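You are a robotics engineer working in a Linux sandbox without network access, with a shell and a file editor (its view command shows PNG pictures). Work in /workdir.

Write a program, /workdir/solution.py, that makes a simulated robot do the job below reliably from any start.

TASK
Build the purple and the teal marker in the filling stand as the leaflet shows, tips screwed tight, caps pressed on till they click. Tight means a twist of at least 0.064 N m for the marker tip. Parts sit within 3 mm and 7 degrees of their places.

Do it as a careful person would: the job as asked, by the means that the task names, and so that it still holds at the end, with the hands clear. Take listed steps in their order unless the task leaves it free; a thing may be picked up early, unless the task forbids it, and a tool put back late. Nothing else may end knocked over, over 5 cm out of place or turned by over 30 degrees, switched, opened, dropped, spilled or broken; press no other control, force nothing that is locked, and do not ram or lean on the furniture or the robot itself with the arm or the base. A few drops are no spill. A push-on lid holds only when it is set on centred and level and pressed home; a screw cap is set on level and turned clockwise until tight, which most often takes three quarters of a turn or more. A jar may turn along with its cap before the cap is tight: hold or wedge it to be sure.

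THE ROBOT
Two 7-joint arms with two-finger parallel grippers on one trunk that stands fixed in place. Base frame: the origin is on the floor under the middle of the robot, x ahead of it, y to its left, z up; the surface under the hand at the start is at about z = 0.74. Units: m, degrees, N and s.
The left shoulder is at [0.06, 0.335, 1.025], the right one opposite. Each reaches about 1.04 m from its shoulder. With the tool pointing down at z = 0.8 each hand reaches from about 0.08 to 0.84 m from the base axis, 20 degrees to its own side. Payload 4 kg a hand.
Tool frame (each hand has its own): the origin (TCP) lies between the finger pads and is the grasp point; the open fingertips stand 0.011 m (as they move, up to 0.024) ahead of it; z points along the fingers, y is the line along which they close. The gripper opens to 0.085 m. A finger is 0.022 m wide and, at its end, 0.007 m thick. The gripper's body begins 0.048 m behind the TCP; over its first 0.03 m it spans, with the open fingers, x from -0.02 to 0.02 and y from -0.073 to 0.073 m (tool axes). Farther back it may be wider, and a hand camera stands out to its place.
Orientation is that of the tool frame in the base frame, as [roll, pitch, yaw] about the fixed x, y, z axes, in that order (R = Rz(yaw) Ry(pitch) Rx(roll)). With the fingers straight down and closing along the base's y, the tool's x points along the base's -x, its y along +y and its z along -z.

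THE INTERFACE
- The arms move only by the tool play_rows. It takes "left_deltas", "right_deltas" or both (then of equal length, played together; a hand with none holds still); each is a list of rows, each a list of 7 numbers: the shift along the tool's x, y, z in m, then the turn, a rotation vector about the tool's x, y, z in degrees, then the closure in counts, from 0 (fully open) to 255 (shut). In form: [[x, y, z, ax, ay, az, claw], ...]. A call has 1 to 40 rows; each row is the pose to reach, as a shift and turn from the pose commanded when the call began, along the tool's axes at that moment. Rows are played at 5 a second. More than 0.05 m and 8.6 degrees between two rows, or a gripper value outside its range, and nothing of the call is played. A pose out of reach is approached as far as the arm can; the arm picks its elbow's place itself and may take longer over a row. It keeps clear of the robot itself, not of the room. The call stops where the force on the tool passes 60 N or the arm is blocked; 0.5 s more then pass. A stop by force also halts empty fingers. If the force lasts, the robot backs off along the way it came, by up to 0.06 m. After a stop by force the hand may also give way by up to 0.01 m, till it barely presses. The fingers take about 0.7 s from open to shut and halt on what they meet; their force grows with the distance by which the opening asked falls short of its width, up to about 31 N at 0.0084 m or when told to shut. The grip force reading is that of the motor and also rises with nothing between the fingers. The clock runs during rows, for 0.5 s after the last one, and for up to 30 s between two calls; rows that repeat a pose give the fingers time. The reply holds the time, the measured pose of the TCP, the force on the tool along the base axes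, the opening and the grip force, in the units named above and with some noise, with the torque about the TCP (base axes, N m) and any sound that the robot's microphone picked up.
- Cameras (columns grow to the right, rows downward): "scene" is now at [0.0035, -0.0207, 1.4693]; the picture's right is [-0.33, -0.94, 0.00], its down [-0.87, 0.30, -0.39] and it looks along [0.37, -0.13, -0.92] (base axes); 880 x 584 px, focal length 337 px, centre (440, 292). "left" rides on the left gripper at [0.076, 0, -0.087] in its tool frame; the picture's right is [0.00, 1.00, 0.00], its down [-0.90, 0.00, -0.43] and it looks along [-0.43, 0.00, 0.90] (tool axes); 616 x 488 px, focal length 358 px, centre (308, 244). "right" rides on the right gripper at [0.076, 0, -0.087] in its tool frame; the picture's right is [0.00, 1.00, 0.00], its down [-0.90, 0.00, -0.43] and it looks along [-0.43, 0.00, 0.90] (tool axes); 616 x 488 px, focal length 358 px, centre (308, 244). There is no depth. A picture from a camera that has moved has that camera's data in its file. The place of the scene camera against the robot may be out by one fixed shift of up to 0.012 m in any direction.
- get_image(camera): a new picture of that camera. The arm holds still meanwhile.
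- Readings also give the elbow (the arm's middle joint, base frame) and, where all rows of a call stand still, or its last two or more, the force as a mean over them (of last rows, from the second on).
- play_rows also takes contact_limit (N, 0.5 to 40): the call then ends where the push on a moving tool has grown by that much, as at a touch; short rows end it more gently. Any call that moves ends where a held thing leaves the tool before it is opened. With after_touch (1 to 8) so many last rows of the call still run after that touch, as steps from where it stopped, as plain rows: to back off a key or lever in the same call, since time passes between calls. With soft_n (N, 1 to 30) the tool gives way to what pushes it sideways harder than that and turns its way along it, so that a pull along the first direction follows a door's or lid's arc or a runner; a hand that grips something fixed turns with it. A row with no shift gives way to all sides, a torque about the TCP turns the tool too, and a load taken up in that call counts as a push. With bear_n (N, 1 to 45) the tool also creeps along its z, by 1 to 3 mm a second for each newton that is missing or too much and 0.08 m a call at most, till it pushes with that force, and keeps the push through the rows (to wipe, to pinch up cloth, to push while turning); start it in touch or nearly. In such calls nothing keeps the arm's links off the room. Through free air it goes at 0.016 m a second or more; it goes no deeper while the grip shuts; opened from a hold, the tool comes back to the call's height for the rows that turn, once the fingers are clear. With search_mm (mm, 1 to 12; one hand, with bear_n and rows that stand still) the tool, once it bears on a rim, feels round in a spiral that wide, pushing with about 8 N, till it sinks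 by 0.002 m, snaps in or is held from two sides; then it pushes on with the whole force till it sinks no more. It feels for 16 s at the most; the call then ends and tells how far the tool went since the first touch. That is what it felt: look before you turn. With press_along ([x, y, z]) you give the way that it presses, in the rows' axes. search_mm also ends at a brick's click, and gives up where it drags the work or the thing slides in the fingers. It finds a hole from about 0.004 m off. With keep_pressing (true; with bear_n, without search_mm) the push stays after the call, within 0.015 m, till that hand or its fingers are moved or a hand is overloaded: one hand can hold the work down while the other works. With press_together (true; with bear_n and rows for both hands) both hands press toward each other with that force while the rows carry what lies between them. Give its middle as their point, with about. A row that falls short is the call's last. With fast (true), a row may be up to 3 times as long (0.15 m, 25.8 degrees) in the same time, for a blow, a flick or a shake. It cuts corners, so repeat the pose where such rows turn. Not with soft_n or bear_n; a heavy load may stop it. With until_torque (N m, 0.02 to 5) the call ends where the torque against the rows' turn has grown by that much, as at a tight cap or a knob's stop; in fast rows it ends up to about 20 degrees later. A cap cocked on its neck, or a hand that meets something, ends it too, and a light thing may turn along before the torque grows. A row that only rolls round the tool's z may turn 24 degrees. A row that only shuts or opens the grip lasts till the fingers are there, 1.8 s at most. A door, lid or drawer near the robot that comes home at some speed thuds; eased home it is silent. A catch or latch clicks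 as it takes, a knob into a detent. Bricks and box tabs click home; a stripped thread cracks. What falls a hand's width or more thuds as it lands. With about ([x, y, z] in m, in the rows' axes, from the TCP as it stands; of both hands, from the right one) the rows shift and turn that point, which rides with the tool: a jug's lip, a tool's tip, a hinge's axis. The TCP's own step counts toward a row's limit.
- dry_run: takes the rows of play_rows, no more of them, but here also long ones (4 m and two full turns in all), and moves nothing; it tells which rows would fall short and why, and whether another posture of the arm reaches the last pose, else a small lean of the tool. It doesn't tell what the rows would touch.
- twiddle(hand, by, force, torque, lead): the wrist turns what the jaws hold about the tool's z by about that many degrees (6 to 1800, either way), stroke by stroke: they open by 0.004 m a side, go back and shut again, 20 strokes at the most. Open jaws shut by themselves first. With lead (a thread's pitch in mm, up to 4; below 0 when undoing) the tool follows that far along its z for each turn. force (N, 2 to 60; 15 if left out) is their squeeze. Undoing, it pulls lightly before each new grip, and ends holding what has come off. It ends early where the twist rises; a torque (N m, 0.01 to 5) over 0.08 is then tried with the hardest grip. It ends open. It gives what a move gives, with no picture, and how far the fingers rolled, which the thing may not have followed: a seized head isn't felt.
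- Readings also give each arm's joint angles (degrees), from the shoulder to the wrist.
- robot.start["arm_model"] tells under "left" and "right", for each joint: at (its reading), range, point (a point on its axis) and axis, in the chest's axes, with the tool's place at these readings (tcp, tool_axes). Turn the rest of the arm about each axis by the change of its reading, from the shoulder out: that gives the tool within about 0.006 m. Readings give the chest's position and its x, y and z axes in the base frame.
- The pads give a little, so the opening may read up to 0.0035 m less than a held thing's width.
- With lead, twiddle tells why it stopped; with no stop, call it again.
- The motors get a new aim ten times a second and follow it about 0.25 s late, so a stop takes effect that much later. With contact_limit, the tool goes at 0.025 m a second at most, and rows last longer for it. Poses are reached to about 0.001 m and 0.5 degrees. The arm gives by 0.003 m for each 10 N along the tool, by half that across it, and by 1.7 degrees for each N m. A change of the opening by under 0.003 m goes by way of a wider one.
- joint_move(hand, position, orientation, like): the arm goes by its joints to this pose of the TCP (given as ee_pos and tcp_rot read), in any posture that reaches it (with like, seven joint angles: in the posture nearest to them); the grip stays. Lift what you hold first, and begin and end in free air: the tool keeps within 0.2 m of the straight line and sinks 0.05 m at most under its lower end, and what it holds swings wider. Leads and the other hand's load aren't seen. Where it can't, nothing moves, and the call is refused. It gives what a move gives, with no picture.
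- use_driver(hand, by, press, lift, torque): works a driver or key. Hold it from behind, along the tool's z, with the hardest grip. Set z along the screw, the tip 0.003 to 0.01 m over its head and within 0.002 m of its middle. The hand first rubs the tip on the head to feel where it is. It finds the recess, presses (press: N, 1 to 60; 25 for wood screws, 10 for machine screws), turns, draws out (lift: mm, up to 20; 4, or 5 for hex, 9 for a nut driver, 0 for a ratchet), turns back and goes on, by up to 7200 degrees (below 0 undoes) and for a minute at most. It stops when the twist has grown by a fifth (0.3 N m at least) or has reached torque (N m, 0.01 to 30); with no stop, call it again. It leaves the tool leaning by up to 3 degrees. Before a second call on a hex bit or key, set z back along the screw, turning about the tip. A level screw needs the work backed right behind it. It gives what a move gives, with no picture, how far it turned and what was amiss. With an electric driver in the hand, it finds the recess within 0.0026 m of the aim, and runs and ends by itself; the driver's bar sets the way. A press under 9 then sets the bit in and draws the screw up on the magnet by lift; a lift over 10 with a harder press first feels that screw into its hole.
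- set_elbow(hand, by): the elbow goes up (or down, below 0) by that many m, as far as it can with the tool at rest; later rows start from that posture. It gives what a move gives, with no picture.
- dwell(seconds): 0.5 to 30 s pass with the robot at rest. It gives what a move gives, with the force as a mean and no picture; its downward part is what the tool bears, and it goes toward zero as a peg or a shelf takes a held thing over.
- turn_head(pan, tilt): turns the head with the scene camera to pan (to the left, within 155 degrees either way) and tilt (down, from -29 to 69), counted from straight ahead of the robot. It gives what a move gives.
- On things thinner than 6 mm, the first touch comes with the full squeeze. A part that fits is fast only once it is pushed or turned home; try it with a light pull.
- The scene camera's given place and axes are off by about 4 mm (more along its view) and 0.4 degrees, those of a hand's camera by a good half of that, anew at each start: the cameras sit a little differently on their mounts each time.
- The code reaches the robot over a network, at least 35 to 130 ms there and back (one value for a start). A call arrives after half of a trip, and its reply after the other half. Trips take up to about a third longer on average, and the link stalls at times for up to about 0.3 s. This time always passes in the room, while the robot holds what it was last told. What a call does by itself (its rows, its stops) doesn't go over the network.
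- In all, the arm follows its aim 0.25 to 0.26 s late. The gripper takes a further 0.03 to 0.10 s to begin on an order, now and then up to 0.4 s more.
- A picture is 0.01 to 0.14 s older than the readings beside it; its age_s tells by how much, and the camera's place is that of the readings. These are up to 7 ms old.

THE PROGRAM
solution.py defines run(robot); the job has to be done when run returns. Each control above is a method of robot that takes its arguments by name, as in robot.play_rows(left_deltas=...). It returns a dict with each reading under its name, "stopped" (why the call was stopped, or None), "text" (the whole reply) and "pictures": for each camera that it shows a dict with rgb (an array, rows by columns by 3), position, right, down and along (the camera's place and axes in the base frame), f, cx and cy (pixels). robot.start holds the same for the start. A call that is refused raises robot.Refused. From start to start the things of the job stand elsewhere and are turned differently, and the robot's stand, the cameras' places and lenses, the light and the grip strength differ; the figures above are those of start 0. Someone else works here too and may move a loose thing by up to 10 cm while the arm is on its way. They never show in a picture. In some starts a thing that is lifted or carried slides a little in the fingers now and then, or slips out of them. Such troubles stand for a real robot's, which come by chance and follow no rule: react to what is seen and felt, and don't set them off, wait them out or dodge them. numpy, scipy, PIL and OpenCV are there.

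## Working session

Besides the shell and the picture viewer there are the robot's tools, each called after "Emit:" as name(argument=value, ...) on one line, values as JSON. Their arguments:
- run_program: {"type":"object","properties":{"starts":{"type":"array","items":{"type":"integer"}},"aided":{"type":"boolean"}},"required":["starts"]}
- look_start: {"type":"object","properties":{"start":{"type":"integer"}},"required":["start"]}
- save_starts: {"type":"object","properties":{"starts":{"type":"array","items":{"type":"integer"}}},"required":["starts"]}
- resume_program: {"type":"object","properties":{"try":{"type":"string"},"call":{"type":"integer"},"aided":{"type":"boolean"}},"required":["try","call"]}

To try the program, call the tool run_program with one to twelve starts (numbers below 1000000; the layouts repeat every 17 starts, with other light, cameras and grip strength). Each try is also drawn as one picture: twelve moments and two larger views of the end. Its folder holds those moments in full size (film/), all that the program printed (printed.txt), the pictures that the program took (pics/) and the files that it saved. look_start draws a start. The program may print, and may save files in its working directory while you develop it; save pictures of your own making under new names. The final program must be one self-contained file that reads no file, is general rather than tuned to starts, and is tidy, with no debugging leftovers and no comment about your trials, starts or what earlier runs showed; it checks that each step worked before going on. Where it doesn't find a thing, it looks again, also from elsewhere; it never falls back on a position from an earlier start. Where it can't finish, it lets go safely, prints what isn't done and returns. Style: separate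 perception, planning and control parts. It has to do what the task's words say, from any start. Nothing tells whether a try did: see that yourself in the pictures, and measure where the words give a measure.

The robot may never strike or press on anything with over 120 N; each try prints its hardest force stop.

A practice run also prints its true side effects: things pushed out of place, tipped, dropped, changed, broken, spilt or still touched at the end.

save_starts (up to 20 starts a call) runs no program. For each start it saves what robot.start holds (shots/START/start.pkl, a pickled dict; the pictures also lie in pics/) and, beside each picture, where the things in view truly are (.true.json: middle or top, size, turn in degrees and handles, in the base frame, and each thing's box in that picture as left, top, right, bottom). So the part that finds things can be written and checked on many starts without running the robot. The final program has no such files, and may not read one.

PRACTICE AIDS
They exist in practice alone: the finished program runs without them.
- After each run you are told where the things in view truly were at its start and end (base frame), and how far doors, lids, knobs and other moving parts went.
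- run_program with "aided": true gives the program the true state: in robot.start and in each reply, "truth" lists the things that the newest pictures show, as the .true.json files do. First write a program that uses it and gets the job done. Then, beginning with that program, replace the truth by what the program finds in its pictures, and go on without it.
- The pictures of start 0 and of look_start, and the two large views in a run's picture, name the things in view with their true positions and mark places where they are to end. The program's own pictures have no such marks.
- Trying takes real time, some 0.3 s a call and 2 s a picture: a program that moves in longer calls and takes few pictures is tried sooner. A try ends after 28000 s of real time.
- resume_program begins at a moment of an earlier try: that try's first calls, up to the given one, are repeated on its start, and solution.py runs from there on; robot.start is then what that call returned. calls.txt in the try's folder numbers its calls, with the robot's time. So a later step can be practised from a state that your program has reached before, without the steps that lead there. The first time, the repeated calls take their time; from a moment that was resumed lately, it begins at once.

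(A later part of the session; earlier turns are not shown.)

View /workdir/work/sc0.png

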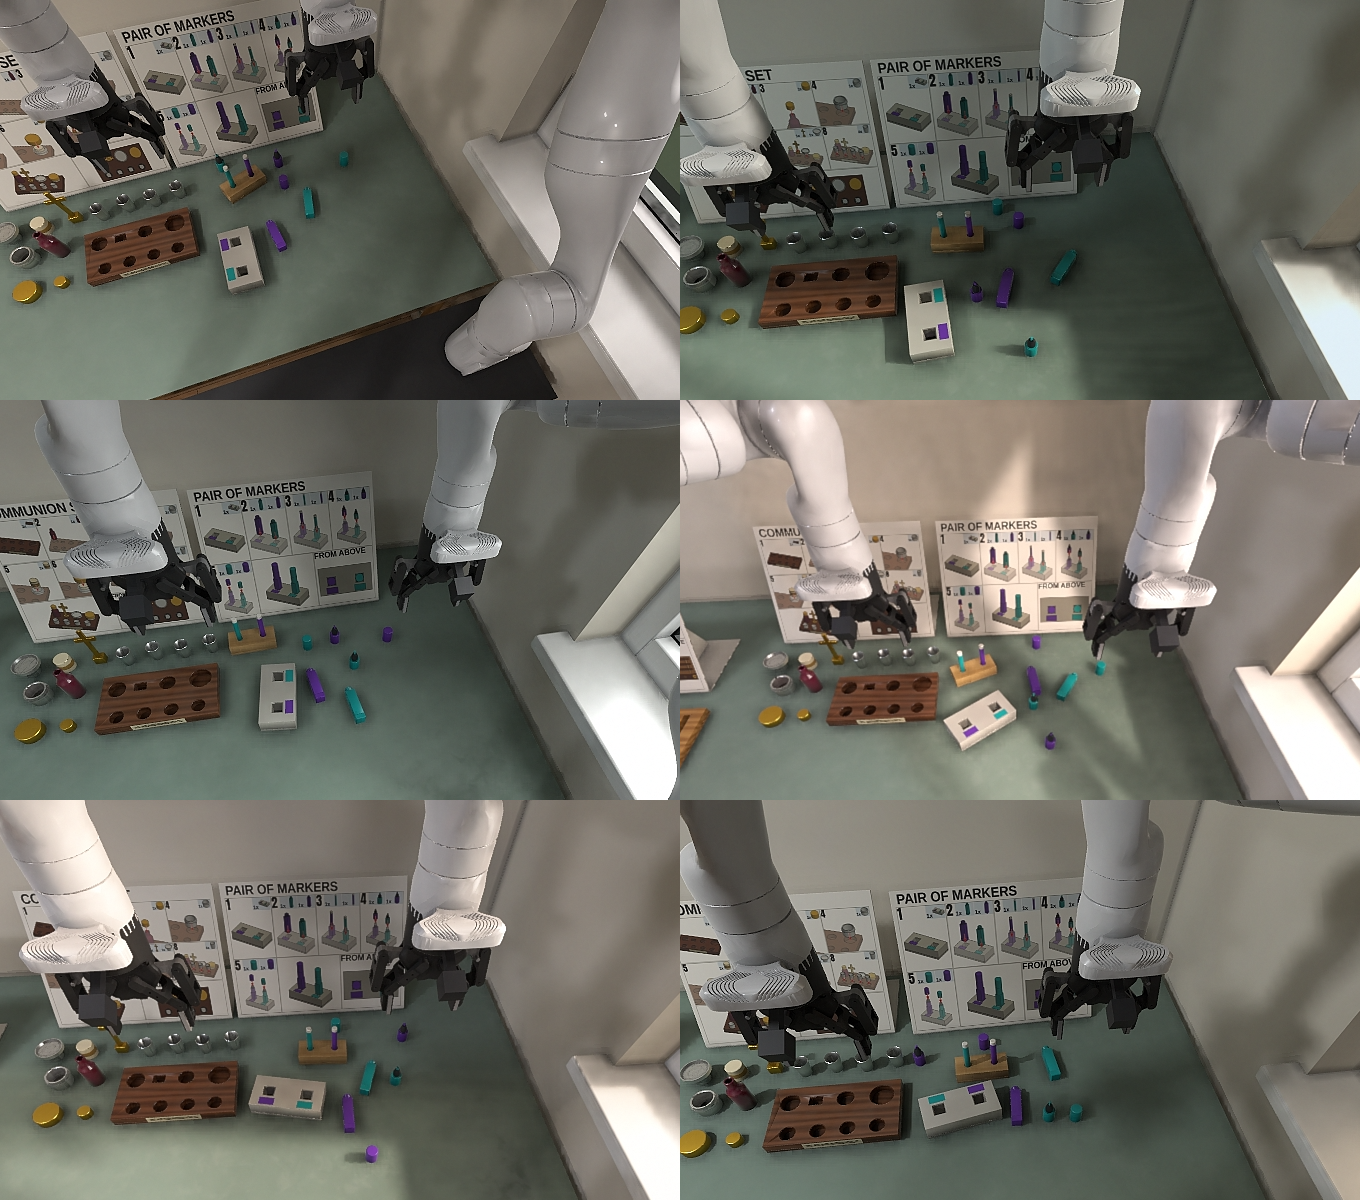

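View /workdir/work/sc2.png

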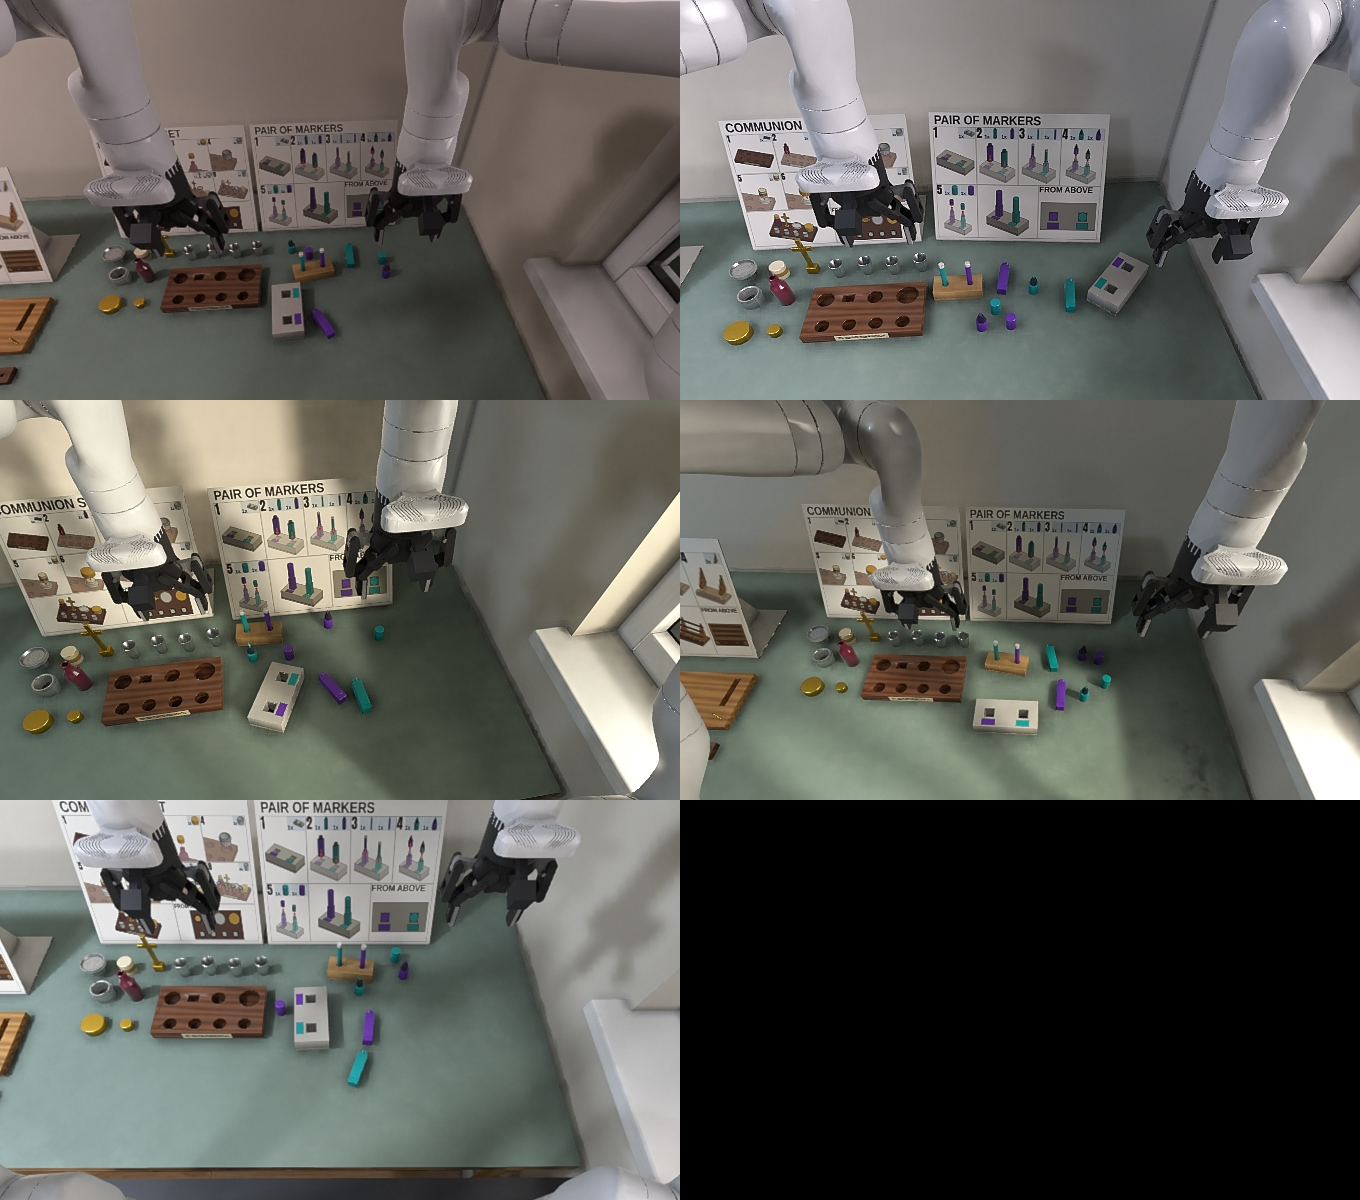

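View /workdir/work/leaf0.png

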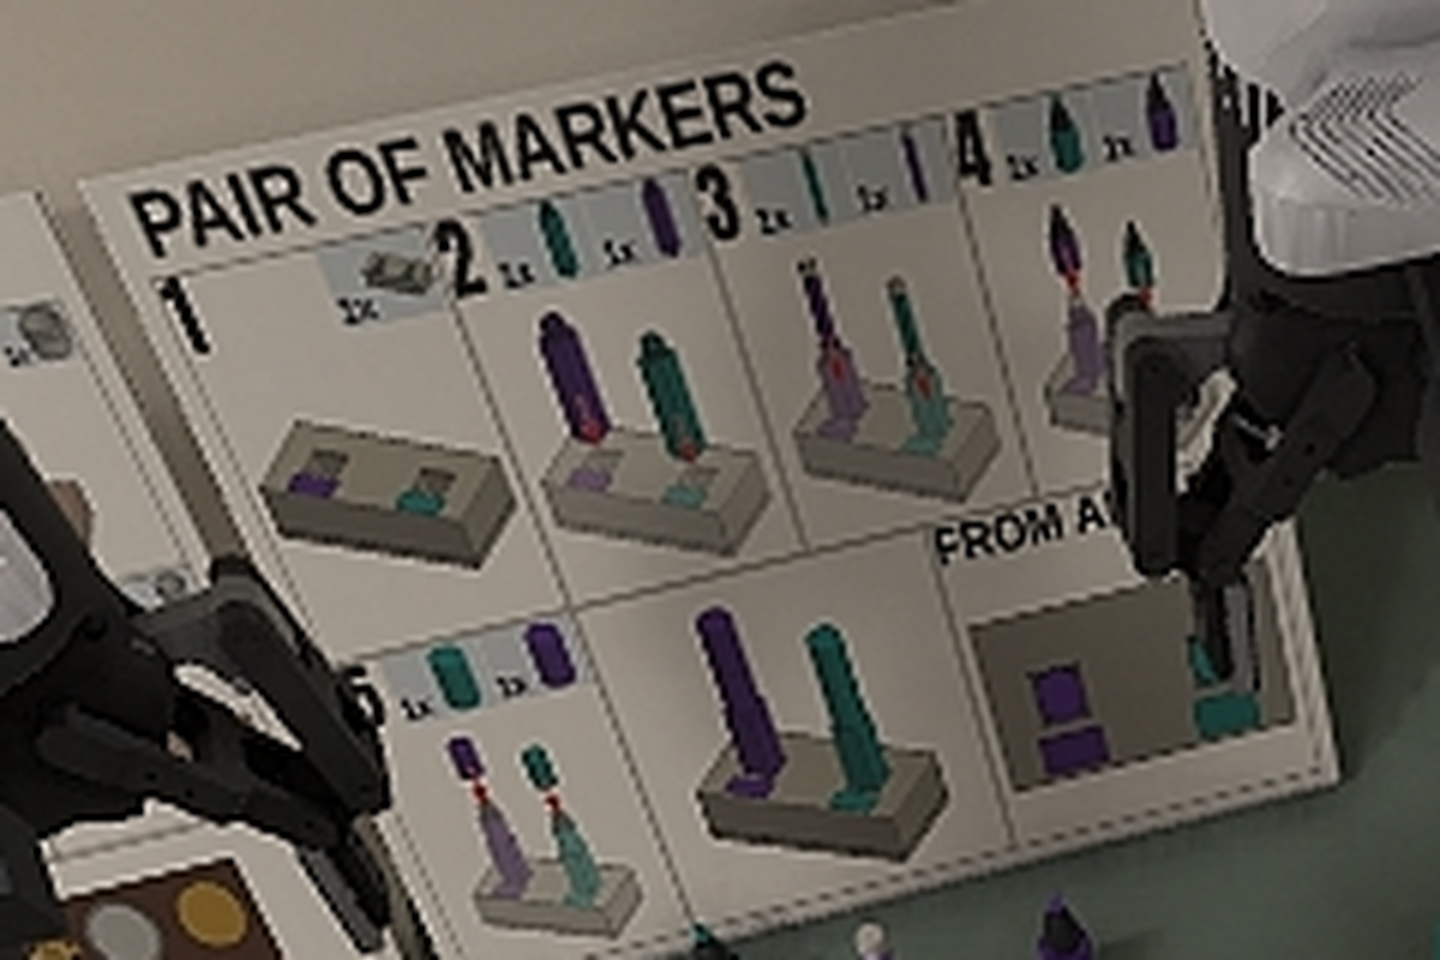

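```bash
cd /workdir; cat > work/base.py <<'EOF'
import numpy as np, cv2, pickle
from scipy.spatial.transform import Rotation as Rot
def unit(v):
    v=np.asarray(v,float); return v/np.linalg.norm(v)
def frame(z, x):
    z=unit(z); x=np.asarray(x,float); x=unit(x-z*(x@z)); return np.column_stack([x,np.cross(z,x),z])
def down(yaw=0, tilt=0):
    return Rot.from_euler('z',yaw,degrees=True).as_matrix()@Rot.from_euler('y',-tilt,degrees=True).as_matrix()@np.diag([-1.,1,-1])
class H:
    def __init__(s,robot):
        s.r=robot; s.last=robot.start; s.claw={'left':0,'right':0}; s.shots=[]
    def pose(s,h):
        return np.array(s.last[h+'_ee_pos']),Rot.from_euler('xyz',s.last[h+'_tcp_rot'],degrees=True).as_matrix()
    def call(s,name,**k):
        s.last=getattr(s.r,name)(**k); return s.last
    def move(s,h,p=None,R=None,claw=None,step=0.03,ang=7,hold=0,**k):
        p0,R0=s.pose(h)
        p=p0 if p is None else np.array(p,float); R=R0 if R is None else R
        if claw is not None: s.claw[h]=claw
        d=R0.T@(p-p0); rv=Rot.from_matrix(R0.T@R).as_rotvec(degrees=True)
        n=int(max(1,np.ceil(np.linalg.norm(d)/step),np.ceil(np.linalg.norm(rv)/ang)))
        assert n+hold<=40,n
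        rows=[[*map(float,d*i/n),*map(float,rv*i/n),s.claw[h]] for i in range(1,n+1)]
        rows+=[rows[-1]]*hold
        r=s.call('play_rows',**{h+'_deltas':rows},**k)
        p1,R1=s.pose(h)
        print('move',h,'t',r['time'],'p',p1,'err mm',np.round((p1-p)*1e3,1),'deg',np.round(Rot.from_matrix(R1@R.T).as_rotvec(degrees=True),2),'F',r[h+'_contact_force'],'M',r[h+'_moment'],'open',r[h+'_opening'],r[h+'_gripper_force'],'J',r[h+'_joint angles'],r['stopped'])
        extra=[l for l in r['text'].split('\n') if not l.startswith(('left_','right_','time','chest','head pan'))]
        if extra: print('    >>',extra)
        return r
    def shot(s,c,name):
        r=s.r.get_image(camera=c); p=r['pictures'][c]
        cv2.imwrite(name+'.png',p['rgb'][:,:,::-1])
        pickle.dump({k:v for k,v in r.items()},open(name+'.pkl','wb'))
        return r
    def look(s,h,target,dist,yaw=0,pitch=90):
        "camera looks at the target along a ray that is pitch under the horizon"
        R=down(yaw,90-pitch-25.5)
        along=R@np.array([-0.431,0,0.902])
        return s.move(h,np.array(target)-along*dist-R@np.array([0.076,0,-0.087]),R)
EOF
cat work/base.py > solution.py; cat >> solution.py <<'EOF'
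def run(robot):
    b=H(robot)
    print(robot.start['truth'][0])
    r=b.shot('right','a0'); print(r.keys()); print(r['text'])
    b.look('right',[0.83,-0.08,0.87],0.30,0,35); b.shot('right','leaflet')
    b.move('right',[0.5,-0.1,0.95],down())
    b.move('left',[0.40,0.40,1.05],down())
    b.shot('scene','scene1')
    b.look('right',[0.44,0.077,0.778],0.16,0,75); b.shot('right','stand')
    b.look('right',[0.44,0.077,0.778],0.16,-60,60); b.shot('right','stand2')
    b.move('right',[0.5,-0.1,0.90],down())
    b.look('right',[0.54,-0.123,0.75],0.15,0,64.5); b.shot('right','barrel')
    b.look('right',[0.54,-0.123,0.75],0.15,90,64.5); b.shot('right','barrel2')
    b.look('right',[0.56,-0.123,0.75],0.17,150,55); b.shot('right','barrel3')
    b.move('right',[0.55,-0.1,0.90],down(80))
    b.move('right',[0.55,-0.1,0.90],down(0))
    b.look('right',[0.66,-0.085,0.77],0.16,0,45); b.shot('right','tip')
    b.move('right',[0.55,-0.1,0.92],down(0))
    b.look('right',[0.65,0.02,0.80],0.16,0,45); b.shot('right','cart')
    b.move('right',[0.55,-0.1,0.92],down(0))
    b.look('right',[0.66,-0.085,0.77],0.16,0,80); b.shot('right','tip2')
    b.move('right',[0.5,-0.1,0.98],down(0))
    b.move('left',[0.45,0.15,0.98],down(0))
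    b.look('left',[0.5,-0.1,1.05],0.35,-90,20); b.shot('left','hand')
EOF
```

```text
(no output)
```

Emit:
run_program(starts=[0], aided=true)

```text
start 0: the program ran to its end; ended at 47 s after 31 calls; force stops 0; side effects: none; picture: runs/002_start0/film.png
truly, at the start (base frame, m): filling stand middle [0.428, 0.077, 0.759], turned 178.0 degrees; marker barrel middle [0.472, -0.019, 0.751], turned -82.0 degrees; ink cartridge middle [0.66, -0.006, 0.79], turned -69.0 degrees; marker barrel middle [0.54, -0.123, 0.751], turned -102.0 degrees; ink cartridge middle [0.64, 0.047, 0.79], turned -69.0 degrees; marker tip middle [0.696, -0.086, 0.767], turned -105.0 degrees; marker cap middle [0.619, -0.081, 0.756], turned -79.0 degrees; marker tip middle [0.731, 0.063, 0.767], turned 117.0 degrees; marker cap middle [0.641, -0.256, 0.756], turned 163.0 degrees; communion board middle [0.55, 0.295, 0.752], turned -90.0 degrees; communion cup middle [0.68, 0.185, 0.759], turned -90.0 degrees; communion cup middle [0.675, 0.25, 0.759], turned -90.0 degrees; cartridge block middle [0.65, 0.02, 0.754], turned -69.0 degrees; communion cup middle [0.68, 0.315, 0.759], turned -90.0 degrees; communion cup middle [0.675, 0.38, 0.759], turned -90.0 degrees; brass cross middle [0.69, 0.445, 0.792], turned -90.0 degrees
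truly, at the end (base frame, m): filling stand middle [0.428, 0.077, 0.759], turned 178.0 degrees; marker barrel middle [0.472, -0.019, 0.751], turned -82.0 degrees; ink cartridge middle [0.66, -0.006, 0.79], turned -69.0 degrees; marker barrel middle [0.54, -0.123, 0.751], turned -102.0 degrees; ink cartridge middle [0.64, 0.047, 0.79], turned -69.0 degrees; marker tip middle [0.696, -0.086, 0.767], turned -105.0 degrees; marker cap middle [0.619, -0.081, 0.756], turned -79.0 degrees; marker tip middle [0.731, 0.063, 0.767], turned 117.0 degrees; marker cap middle [0.641, -0.256, 0.756], turned 163.0 degrees; cartridge block middle [0.65, 0.02, 0.754], turned -69.0 degrees; marker leaflet middle [0.869, -0.03, 0.873], turned -90.0 degrees; communion cup middle [0.68, 0.185, 0.759], turned -90.0 degrees; communion board middle [0.55, 0.295, 0.752], turned -90.0 degrees; communion cup middle [0.675, 0.25, 0.759], turned -90.0 degrees
ove right t 29.4 p [ 0.6486 -0.0864  0.827 ] err mm [ 1.1 -1.4  0.6] deg [0.28 0.4  0.2 ] F [0.8, -0.4, 0.3] M [0.01, -0.01, 0.03] open 0.0853 0.1 J [-7.0, 77.0, -85.8, 82.1, 94.9, 82.4, 104.3] None
    >> ["right joints allow a turn about the tool's z of: [280.0, -70.0]"]
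move right t 31.0 p [ 0.5496 -0.0985  0.9196] err mm [-0.4  1.5 -0.4] deg [-0.2 -0.6 -0.2] F [-0.9, 0.2, -0.1] M [-0.03, 0.01, 0.03] open 0.0853 0.0 J [-7.2, 69.8, -94.3, 76.1, 71.9, 98.6, 108.8] None
    >> ["right joints allow a turn about the tool's z of: [360.0, -70.0]"]
move right t 32.9 p [0.6363 0.0196 0.8543] err mm [-1.2 -0.4 -2.1] deg [ 0.09  0.3  -0.17] F [-0.7, 0.0, 0.6] M [0.01, -0.01, 0.0] open 0.0853 0.1 J [7.8, 74.8, -84.0, 69.3, 92.3, 85.4, 102.8] None
    >> ["right joints allow a turn about the tool's z of: [280.0, -70.0]"]
move right t 35.5 p [ 0.5516 -0.1006  0.9212] err mm [ 1.6 -0.6  1.2] deg [0.1 0.  0.2] F [-0.1, -0.3, -0.7] M [0.0, -0.02, 0.0] open 0.0853 0.0 J [-7.3, 70.4, -95.2, 75.2, 72.2, 99.6, 109.9] None
    >> ["right joints allow a turn about the tool's z of: [360.0, -60.0]"]
move right t 37.8 p [ 0.6695 -0.0858  0.83  ] err mm [-12.6  -0.8   6.6] deg [-0.  -1.3 -0.2] F [0.4, -0.1, 0.6] M [-0.03, 0.02, 0.01] open 0.0853 0.0 J [19.7, 82.7, -84.0, 1.7, 78.3, 110.3, 157.2] None
    >> ['right hand out of reach, approached as far as the arm can: row 6 (row 6: joint 4 at its end (1 is at the shoulder); short by 0.013 m and 1.0 degrees)', "right joints allow a turn about the tool's z of: [330.0, -20.0]"]
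move right t 40.5 p [ 0.5002 -0.1026  0.9802] err mm [ 0.2 -2.6  0.2] deg [ 0.1 -0.2 -0.1] F [0.9, 0.3, 0.8] M [-0.02, -0.01, 0.0] open 0.0853 0.0 J [-9.4, 60.7, -94.6, 80.1, 61.8, 98.6, 105.8] None
    >> ["right joints allow a turn about the tool's z of: [320.0, -70.0]"]
move left t 43.0 p [0.4486 0.1513 0.9788] err mm [-1.4  1.3 -1.2] deg [0.2 0.1 0.1] F [-0.6, -0.5, 0.4] M [0.02, -0.02, 0.01] open 0.0852 0.1 J [-12.9, 31.1, -58.2, 93.6, 27.7, 71.2, 129.0] None
    >> ["left joints allow a turn about the tool's z of: [80.0, -340.0]"]
move left t 46.8 p [0.4941 0.1175 1.1419] err mm [ -5.9   3.8 -18.8] deg [3.15 3.58 8.81] F [-0.4, 0.0, -0.7] M [0.0, 0.01, 0.01] open 0.0852 0.1 J [-11.3, 82.8, -158.6, 85.2, 81.8, 117.4, 175.3] None
    >> ['left hand out of reach, approached as far as the arm can: row 14 (row 14: joint 6, 7 at its end (1 is at the shoulder); short by 0.007 m and 4.0 degrees)', "left joints allow a turn about the tool's z of: [0.0, -360.0]"]
```

```bash
cd /workdir; ls runs/002_start0; cat runs/002_start0/printed.txt | cut -c1-260 | head -70; cat runs/002_start0/calls.txt | head -8 | cut -c1-200
```

```text
a0.pkl
a0.png
barrel.pkl
barrel.png
barrel2.pkl
barrel2.png
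barrel3.pkl
barrel3.png
calls.txt
cart.pkl
cart.png
film
film.png
hand.pkl
hand.png
leaflet.pkl
leaflet.png
pics
printed.txt
scene1.pkl
scene1.png
solution.py
stand.pkl
stand.png
stand2.pkl
stand2.png
tip.pkl
tip.png
tip2.pkl
tip2.png
{'name': 'filling stand', 'centre': [0.428, 0.077, 0.759], 'size': [0.15, 0.075, 0.038], 'yaw': 178.0, 'tilt': 0, 'foot_top_z': [0.74, 0.778]}
dict_keys(['stopped', 'text', 'taken', 'truth', 'pictures'])
taken
move right t 3.0 p [ 0.6919 -0.0788  1.004 ] err mm [-1.3  1.2  0.4] deg [ 0.09  0.1  -0.15] F [-0.6, 0.3, 0.4] M [0.04, 0.0, 0.0] open 0.0853 0.0 J [9.6, 39.5, -34.4, 71.6, 46.0, 55.4, 126.2] None
    >> ["right joints allow a turn about the tool's z of: [360.0, -50.0]"]
move right t 5.8 p [ 0.5022 -0.1012  0.9496] err mm [ 2.2 -1.2 -0.4] deg [-0.2 -0.1  0.1] F [-0.2, 0.2, -0.1] M [0.01, 0.05, 0.03] open 0.0853 0.1 J [2.2, 37.2, -43.5, 83.1, 26.4, 70.3, 131.2] None
    >> ["right joints allow a turn about the tool's z of: [360.0, -70.0]"]
move left t 8.4 p [0.4002 0.3994 1.0502] err mm [ 0.2 -0.6  0.2] deg [-0.1 -0.2 -0. ] F [0.3, -0.6, -0.7] M [-0.02, -0.01, 0.02] open 0.0852 0.1 J [-65.8, 15.3, -67.4, 98.1, 14.4, 76.1, 175.8] None
    >> ["left joints allow a turn about the tool's z of: [50.0, -360.0]"]
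move right t 11.4 p [0.4581 0.0754 0.8338] err mm [ 0.7 -1.6  0.7] deg [ 0.2   0.2  -0.04] F [-0.9, -0.2, -0.9] M [0.0, 0.0, -0.04] open 0.0853 0.0 J [24.3, 58.3, -40.0, 64.8, 25.9, 73.5, 120.3] None
    >> ["right joints allow a turn about the tool's z of: [340.0, -70.0]"]
move right t 14.6 p [0.4399 0.0756 0.8347] err mm [-1.4  0.8 -1. ] deg [ 0.15 -0.26  0.12] F [-0.1, -0.2, -0.3] M [-0.02, 0.01, -0.03] open 0.0853 0.2 J [38.7, 47.6, -19.7, 77.8, 21.8, 59.7, 56.1] None
    >> ["right joints allow a turn about the tool's z of: [280.0, -140.0]"]
move right t 17.1 p [ 0.4995 -0.1001  0.9   ] err mm [-0.5 -0.1  0. ] deg [-0.1  0.1  0.1] F [0.3, -0.6, 0.4] M [0.01, 0.01, -0.01] open 0.0853 0.1 J [3.3, 40.0, -41.1, 87.8, 28.3, 63.1, 129.3] None
    >> ["right joints allow a turn about the tool's z of: [360.0, -70.0]"]
move right t 19.2 p [ 0.5528 -0.1225  0.7988] err mm [1.4 0.5 0.5] deg [-0.2  0.1 -0.1] F [-0.6, -0.4, -0.1] M [0.03, -0.01, -0.04] open 0.0853 0.0 J [3.0, 51.8, -36.0, 85.1, 34.6, 54.7, 130.9] None
    >> ["right joints allow a turn about the tool's z of: [360.0, -60.0]"]
move right t 22.6 p [ 0.5408 -0.1143  0.7989] err mm [ 0.8 -2.7  0.6] deg [  0.1   -0.02 -17.3 ] F [0.1, 0.2, 0.3] M [0.03, -0.02, -0.04] open 0.0853 0.0 J [-9.6, 89.2, -102.0, 86.7, 89.9, 101.9, 175.6] None
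    >> ['right hand out of reach, approached as far as the arm can: row 11 (row 11: joint 7 at its end (1 is at the shoulder); short by 0.001 m and 4.0 degrees)', "right joints allow a turn about the tool's z of: [350.0, 0.0]"]
move right t 23.5 p [ 0.5408 -0.1141  0.7992] err mm [-26.4  13.  -16.7] deg [ -9.42  -3.8  -77.12] F [0.1, 1.0, 0.1] M [0.03, 0.0, 0.02] open 0.0853 0.0 J [-9.6, 89.1, -101.9, 86.6, 89.9, 101.9, 175.5] None
    >> ['right hand out of reach, approached as far as the arm can: row 1 (row 1: joint 7 at its end (1 is at the shoulder); short by 0.003 m and 6.0 degrees)', "right joints allow a turn about the tool's z of: [350.0, 0.0]"]
move right t 24.3 p [ 0.5408 -0.1138  0.8023] err mm [ -9.2 -13.8 -97.7] deg [ 0.1  -0.02 -7.3 ] F [0.6, 1.0, -0.2] M [0.01, -0.01, 0.0] open 0.0853 0.1 J [-9.2, 90.1, -103.9, 86.5, 91.0, 103.8, 175.5] None
    >> ['right hand out of reach, approached as far as the arm can: row 1 (row 1: joint 7 at its end (1 is at the shoulder); short by 0.023 m and 2.0 degrees)', "right joints allow a turn about the tool's z of: [350.0, 0.0]"]
move right t 27.1 p [ 0.5503 -0.0987  0.8978] err mm [ 0.3  1.3 -2.2] deg [-0.3 -0.3 -0.1] F [0.3, -0.5, -0.3] M [-0.02, -0.01, -0.02] open 0.0853 0.0 J [-7.3, 72.3, -94.2, 77.4, 73.9, 98.0, 108.1] None
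    >> ["right joints allow a turn about the tool's z of: [360.0, -70.0]"]
move right t 29.4 p [ 0.6486 -0.0864  0.827 ] err mm [ 1.1 -1.4  0.6] deg [0.28 0.4  0.2 ] F [0.8, -0.4, 0.3] M [0.01, -0.01, 0.03] open 0.0853 0.1 J [-7.0, 77.0, -85.8, 82.1, 94.9, 82.4, 104.3] None
    >> ["right joints allow a turn about the tool's z of: [280.0, -70.0]"]
move right t 31.0 p [ 0.5496 -0.0985  0.9196] err mm [-0.4  1.5 -0.4] deg [-0.2 -0.6 -0.2] F [-0.9, 0.2, -0.1] M [-0.03, 0.01, 0.03] open 0.0853 0.0 J [-7.2, 69.8, -94.3, 76.1, 71.9, 98.6, 108.8] None
    >> ["right joints allow a turn about the tool's z of: [360.0, -70.0]"]
move right t 32.9 p [0.6363 0.0196 0.8543] err mm [-1.2 -0.4 -2.1] deg [ 0.09  0.3  -0.17] F [-0.7, 0.0, 0.6] M [0.01, -0.01, 0.0] open 0.0853 0.1 J [7.8, 74.8, -84.0, 69.3, 92.3, 85.4, 102.8] None
    >> ["right joints allow a turn about the tool's z of: [280.0, -70.0]"]
move right t 35.5 p [ 0.5516 -0.1006  0.9212] err mm [ 1.6 -0.6  1.2] deg [0.1 0.  0.2] F [-0.1, -0.3, -0.7] M [0.0, -0.02, 0.0] open 0.0853 0.0 J [-7.3, 70.4, -95.2, 75.2, 72.2, 99.6, 109.9] None
    >> ["right joints allow a turn about the tool's z of: [360.0, -60.0]"]
move right t 37.8 p [ 0.6695 -0.0858  0.83  ] err mm [-12.6  -0.8   6.6] deg [-0.  -1.3 -0.2] F [0.4, -0.1, 0.6] M [-0.03, 0.02, 0.01] open 0.0853 0.0 J [19.7, 82.7, -84.0, 1.7, 78.3, 110.3, 157.2] None
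    >> ['right hand out of reach, approached as far as the arm can: row 6 (row 6: joint 4 at its end (1 is at the shoulder); short by 0.013 m and 1.0 degrees)', "right joints allow a turn about the tool's z of: [330.0, -20.0]"]
move right t 40.5 p [ 0.5002 -0.1026  0.9802] err mm [ 0.2 -2.6  0.2] deg [ 0.1 -0.2 -0.1] F [0.9, 0.3, 0.8] M [-0.02, -0.01, 0.0] open 0.0853 0.0 J [-9.4, 60.7, -94.6, 80.1, 61.8, 98.6, 105.8] None
    >> ["right joints allow a turn about the tool's z of: [320.0, -70.0]"]
move left t 43.0 p [0.4486 0.1513 0.9788] err mm [-1.4  1.3 -1.2] deg [0.2 0.1 0.1] F [-0.6, -0.5, 0.4] M [0.02, -0.02, 0.01] open 0.0852 0.1 J [-12.9, 31.1, -58.2, 93.6, 27.7, 71.2, 129.0] None
    >> ["left joints allow a turn about the tool's z of: [80.0, -340.0]"]
move left t 46.8 p [0.4941 0.1175 1.1419] err mm [ -5.9   3.8 -18.8] deg [3.15 3.58 8.81] F [-0.4, 0.0, -0.7] M [0.0, 0.01, 0.01] open 0.0852 0.1 J [-11.3, 82.8, -158.6, 85.2, 81.8, 117.4, 175.3] None
    >> ['left hand out of reach, approached as far as the arm can: row 14 (row 14: joint 6, 7 at its end (1 is at the shoulder); short by 0.007 m and 4.0 degrees)', "left joints allow a turn about the tool's z of: [0.0, -360.0]"]
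1 0.1 s get_image
2 3.0 s play_rows
3 3.1 s get_image
4 5.8 s play_rows
5 8.4 s play_rows
6 8.5 s get_image
7 11.4 s play_rows
8 11.5 s get_image
```

```bash
cd /workdir; cat > work/mont.py <<'EOF'
import sys
from PIL import Image
# mont.py out cols scale [crop l,t,r,b|-] files...
out=sys.argv[1]; cols=int(sys.argv[2]); sc=float(sys.argv[3]); crop=sys.argv[4]
ims=[Image.open(f).convert('RGB') for f in sys.argv[5:]]
if crop!='-': ims=[i.crop(tuple(map(int,crop.split(',')))) for i in ims]
ims=[i.resize((int(i.width*sc),int(i.height*sc)),Image.BICUBIC) for i in ims]
w=max(i.width for i in ims); h=max(i.height for i in ims)
W=Image.new('RGB',(w*cols,h*((len(ims)+cols-1)//cols)))
for k,i in enumerate(ims): W.paste(i,((k%cols)*w,(k//cols)*h))
W.save(out)
EOF
R=runs/002_start0; python3 -c "
from PIL import Image
Image.open('$R/leaflet.png').rotate(180).resize((1232,976),Image.BICUBIC).save('work/a.png')"
python3 work/mont.py work/b.png 2 1.1 - $R/stand.png $R/stand2.png $R/barrel.png $R/barrel2.png;  python3 work/mont.py work/c.png 2 1.1 - $R/tip.png $R/cart.png $R/tip2.png $R/hand.png
```

```text
(no output)
```

View /workdir/work/a.png

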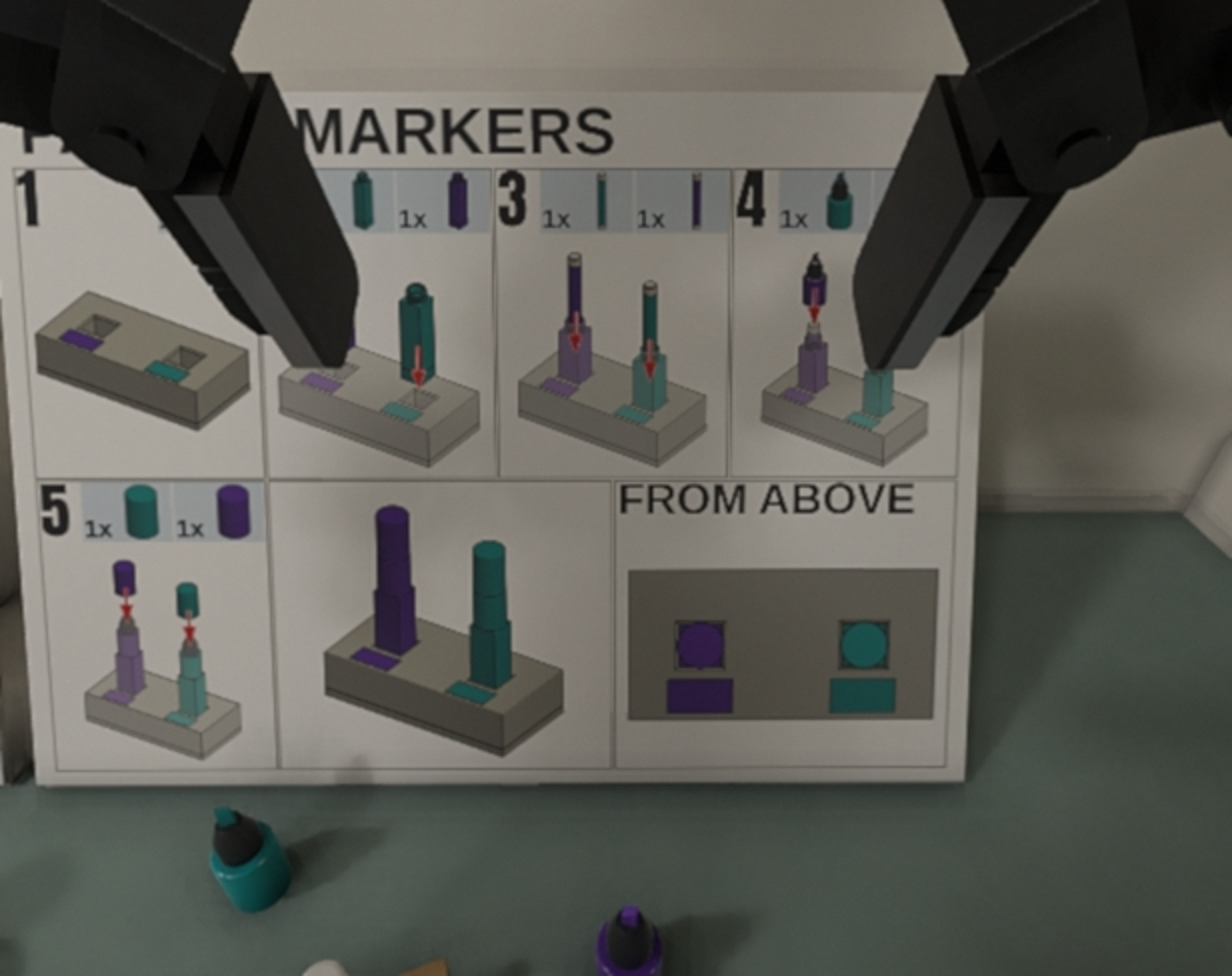

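View /workdir/work/b.png

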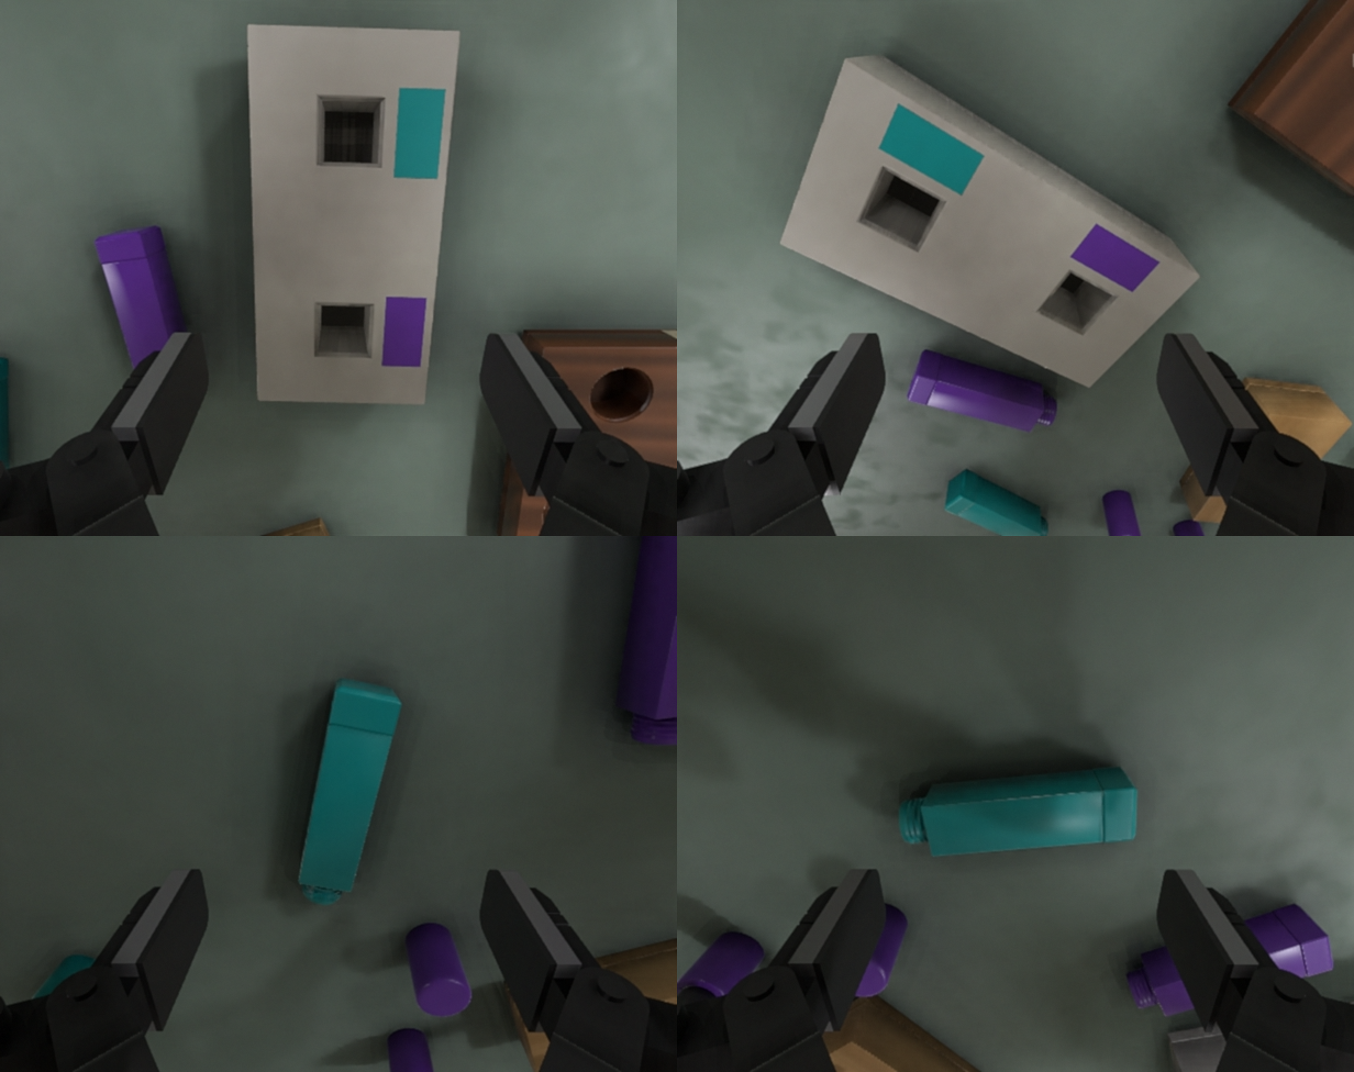

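View /workdir/work/c.png

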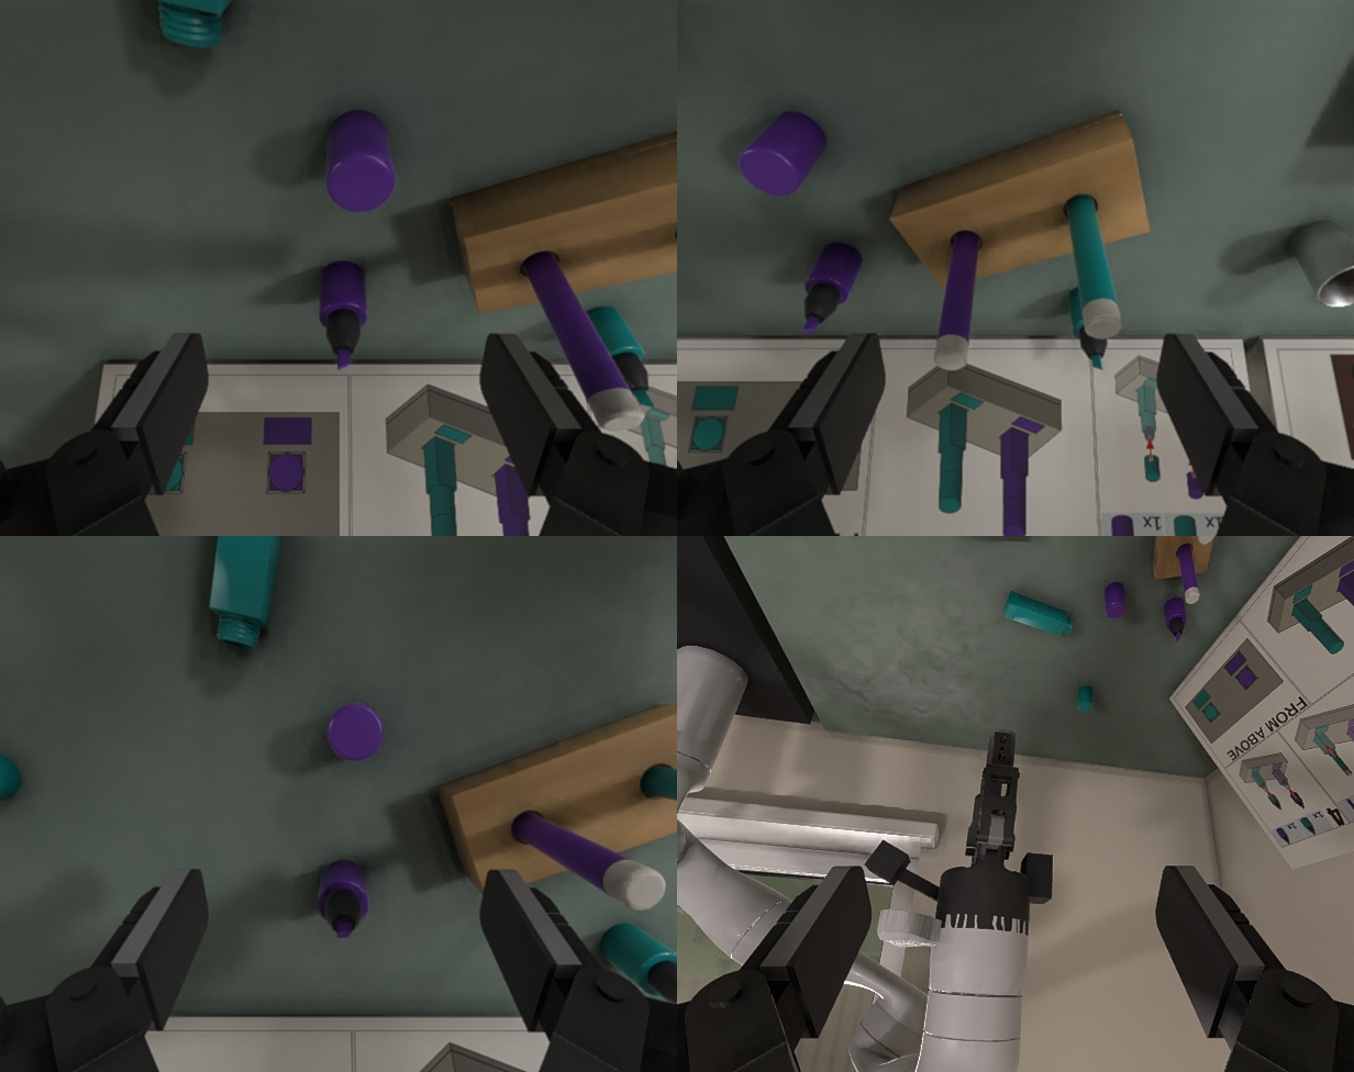

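```bash
cd /workdir; cat > work/vis.py <<'EOF'
import numpy as np, cv2, pickle
def load(f,c=None):
    d=pickle.load(open(f,'rb')); P=d['pictures']; return P[c] if c else list(P.values())[0]
def proj(p,X):
    X=np.asarray(X,float)-p['position']; z=X@p['along']
    return np.stack([p['cx']+p['f']*(X@p['right'])/z,p['cy']+p['f']*(X@p['down'])/z],-1)
def rect(p,o,u,v,ur,vr,res=0.0002,grid=0.005):
    us=np.arange(ur[0],ur[1],res); vs=np.arange(vr[0],vr[1],res)
    U,V=np.meshgrid(us,vs); X=np.array(o)+U[...,None]*np.array(u)+V[...,None]*np.array(v)
    q=(proj(p,X)-0.5).astype(np.float32)
    im=cv2.remap(np.ascontiguousarray(p['rgb'][:,:,::-1]),q[...,0],q[...,1],cv2.INTER_CUBIC)
    im=(255*(im/255.)**0.7).astype(np.uint8)
    for a in np.arange(np.ceil(ur[0]/grid)*grid,ur[1],grid):
        x=int(round((a-ur[0])/res)); im[::6,min(x,im.shape[1]-1)]=(0,255,255); cv2.putText(im,'%d'%round(a*1e3),(x-6,10),0,0.33,(255,255,255))
    for a in np.arange(np.ceil(vr[0]/grid)*grid,vr[1],grid):
        y=int(round((a-vr[0])/res)); im[min(y,im.shape[0]-1),::6]=(0,255,255); cv2.putText(im,'%d'%round(a*1e3),(0,y+3),0,0.33,(255,255,255))
    return im
EOF
cd work; python3 -c "
from vis import *
R='../runs/002_start0/'
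a=np.radians(178); u=[np.cos(a),np.sin(a),0]; v=[-np.sin(a),np.cos(a),0]
ims=[rect(load(R+n+'.pkl'),[0.428,0.077,0.778],u,v,(-.085,.085),(-.045,.045),0.00015) for n in ('stand','stand2')]
cv2.imwrite('a.png',np.vstack(ims))
"
```

```text
(no output)
```

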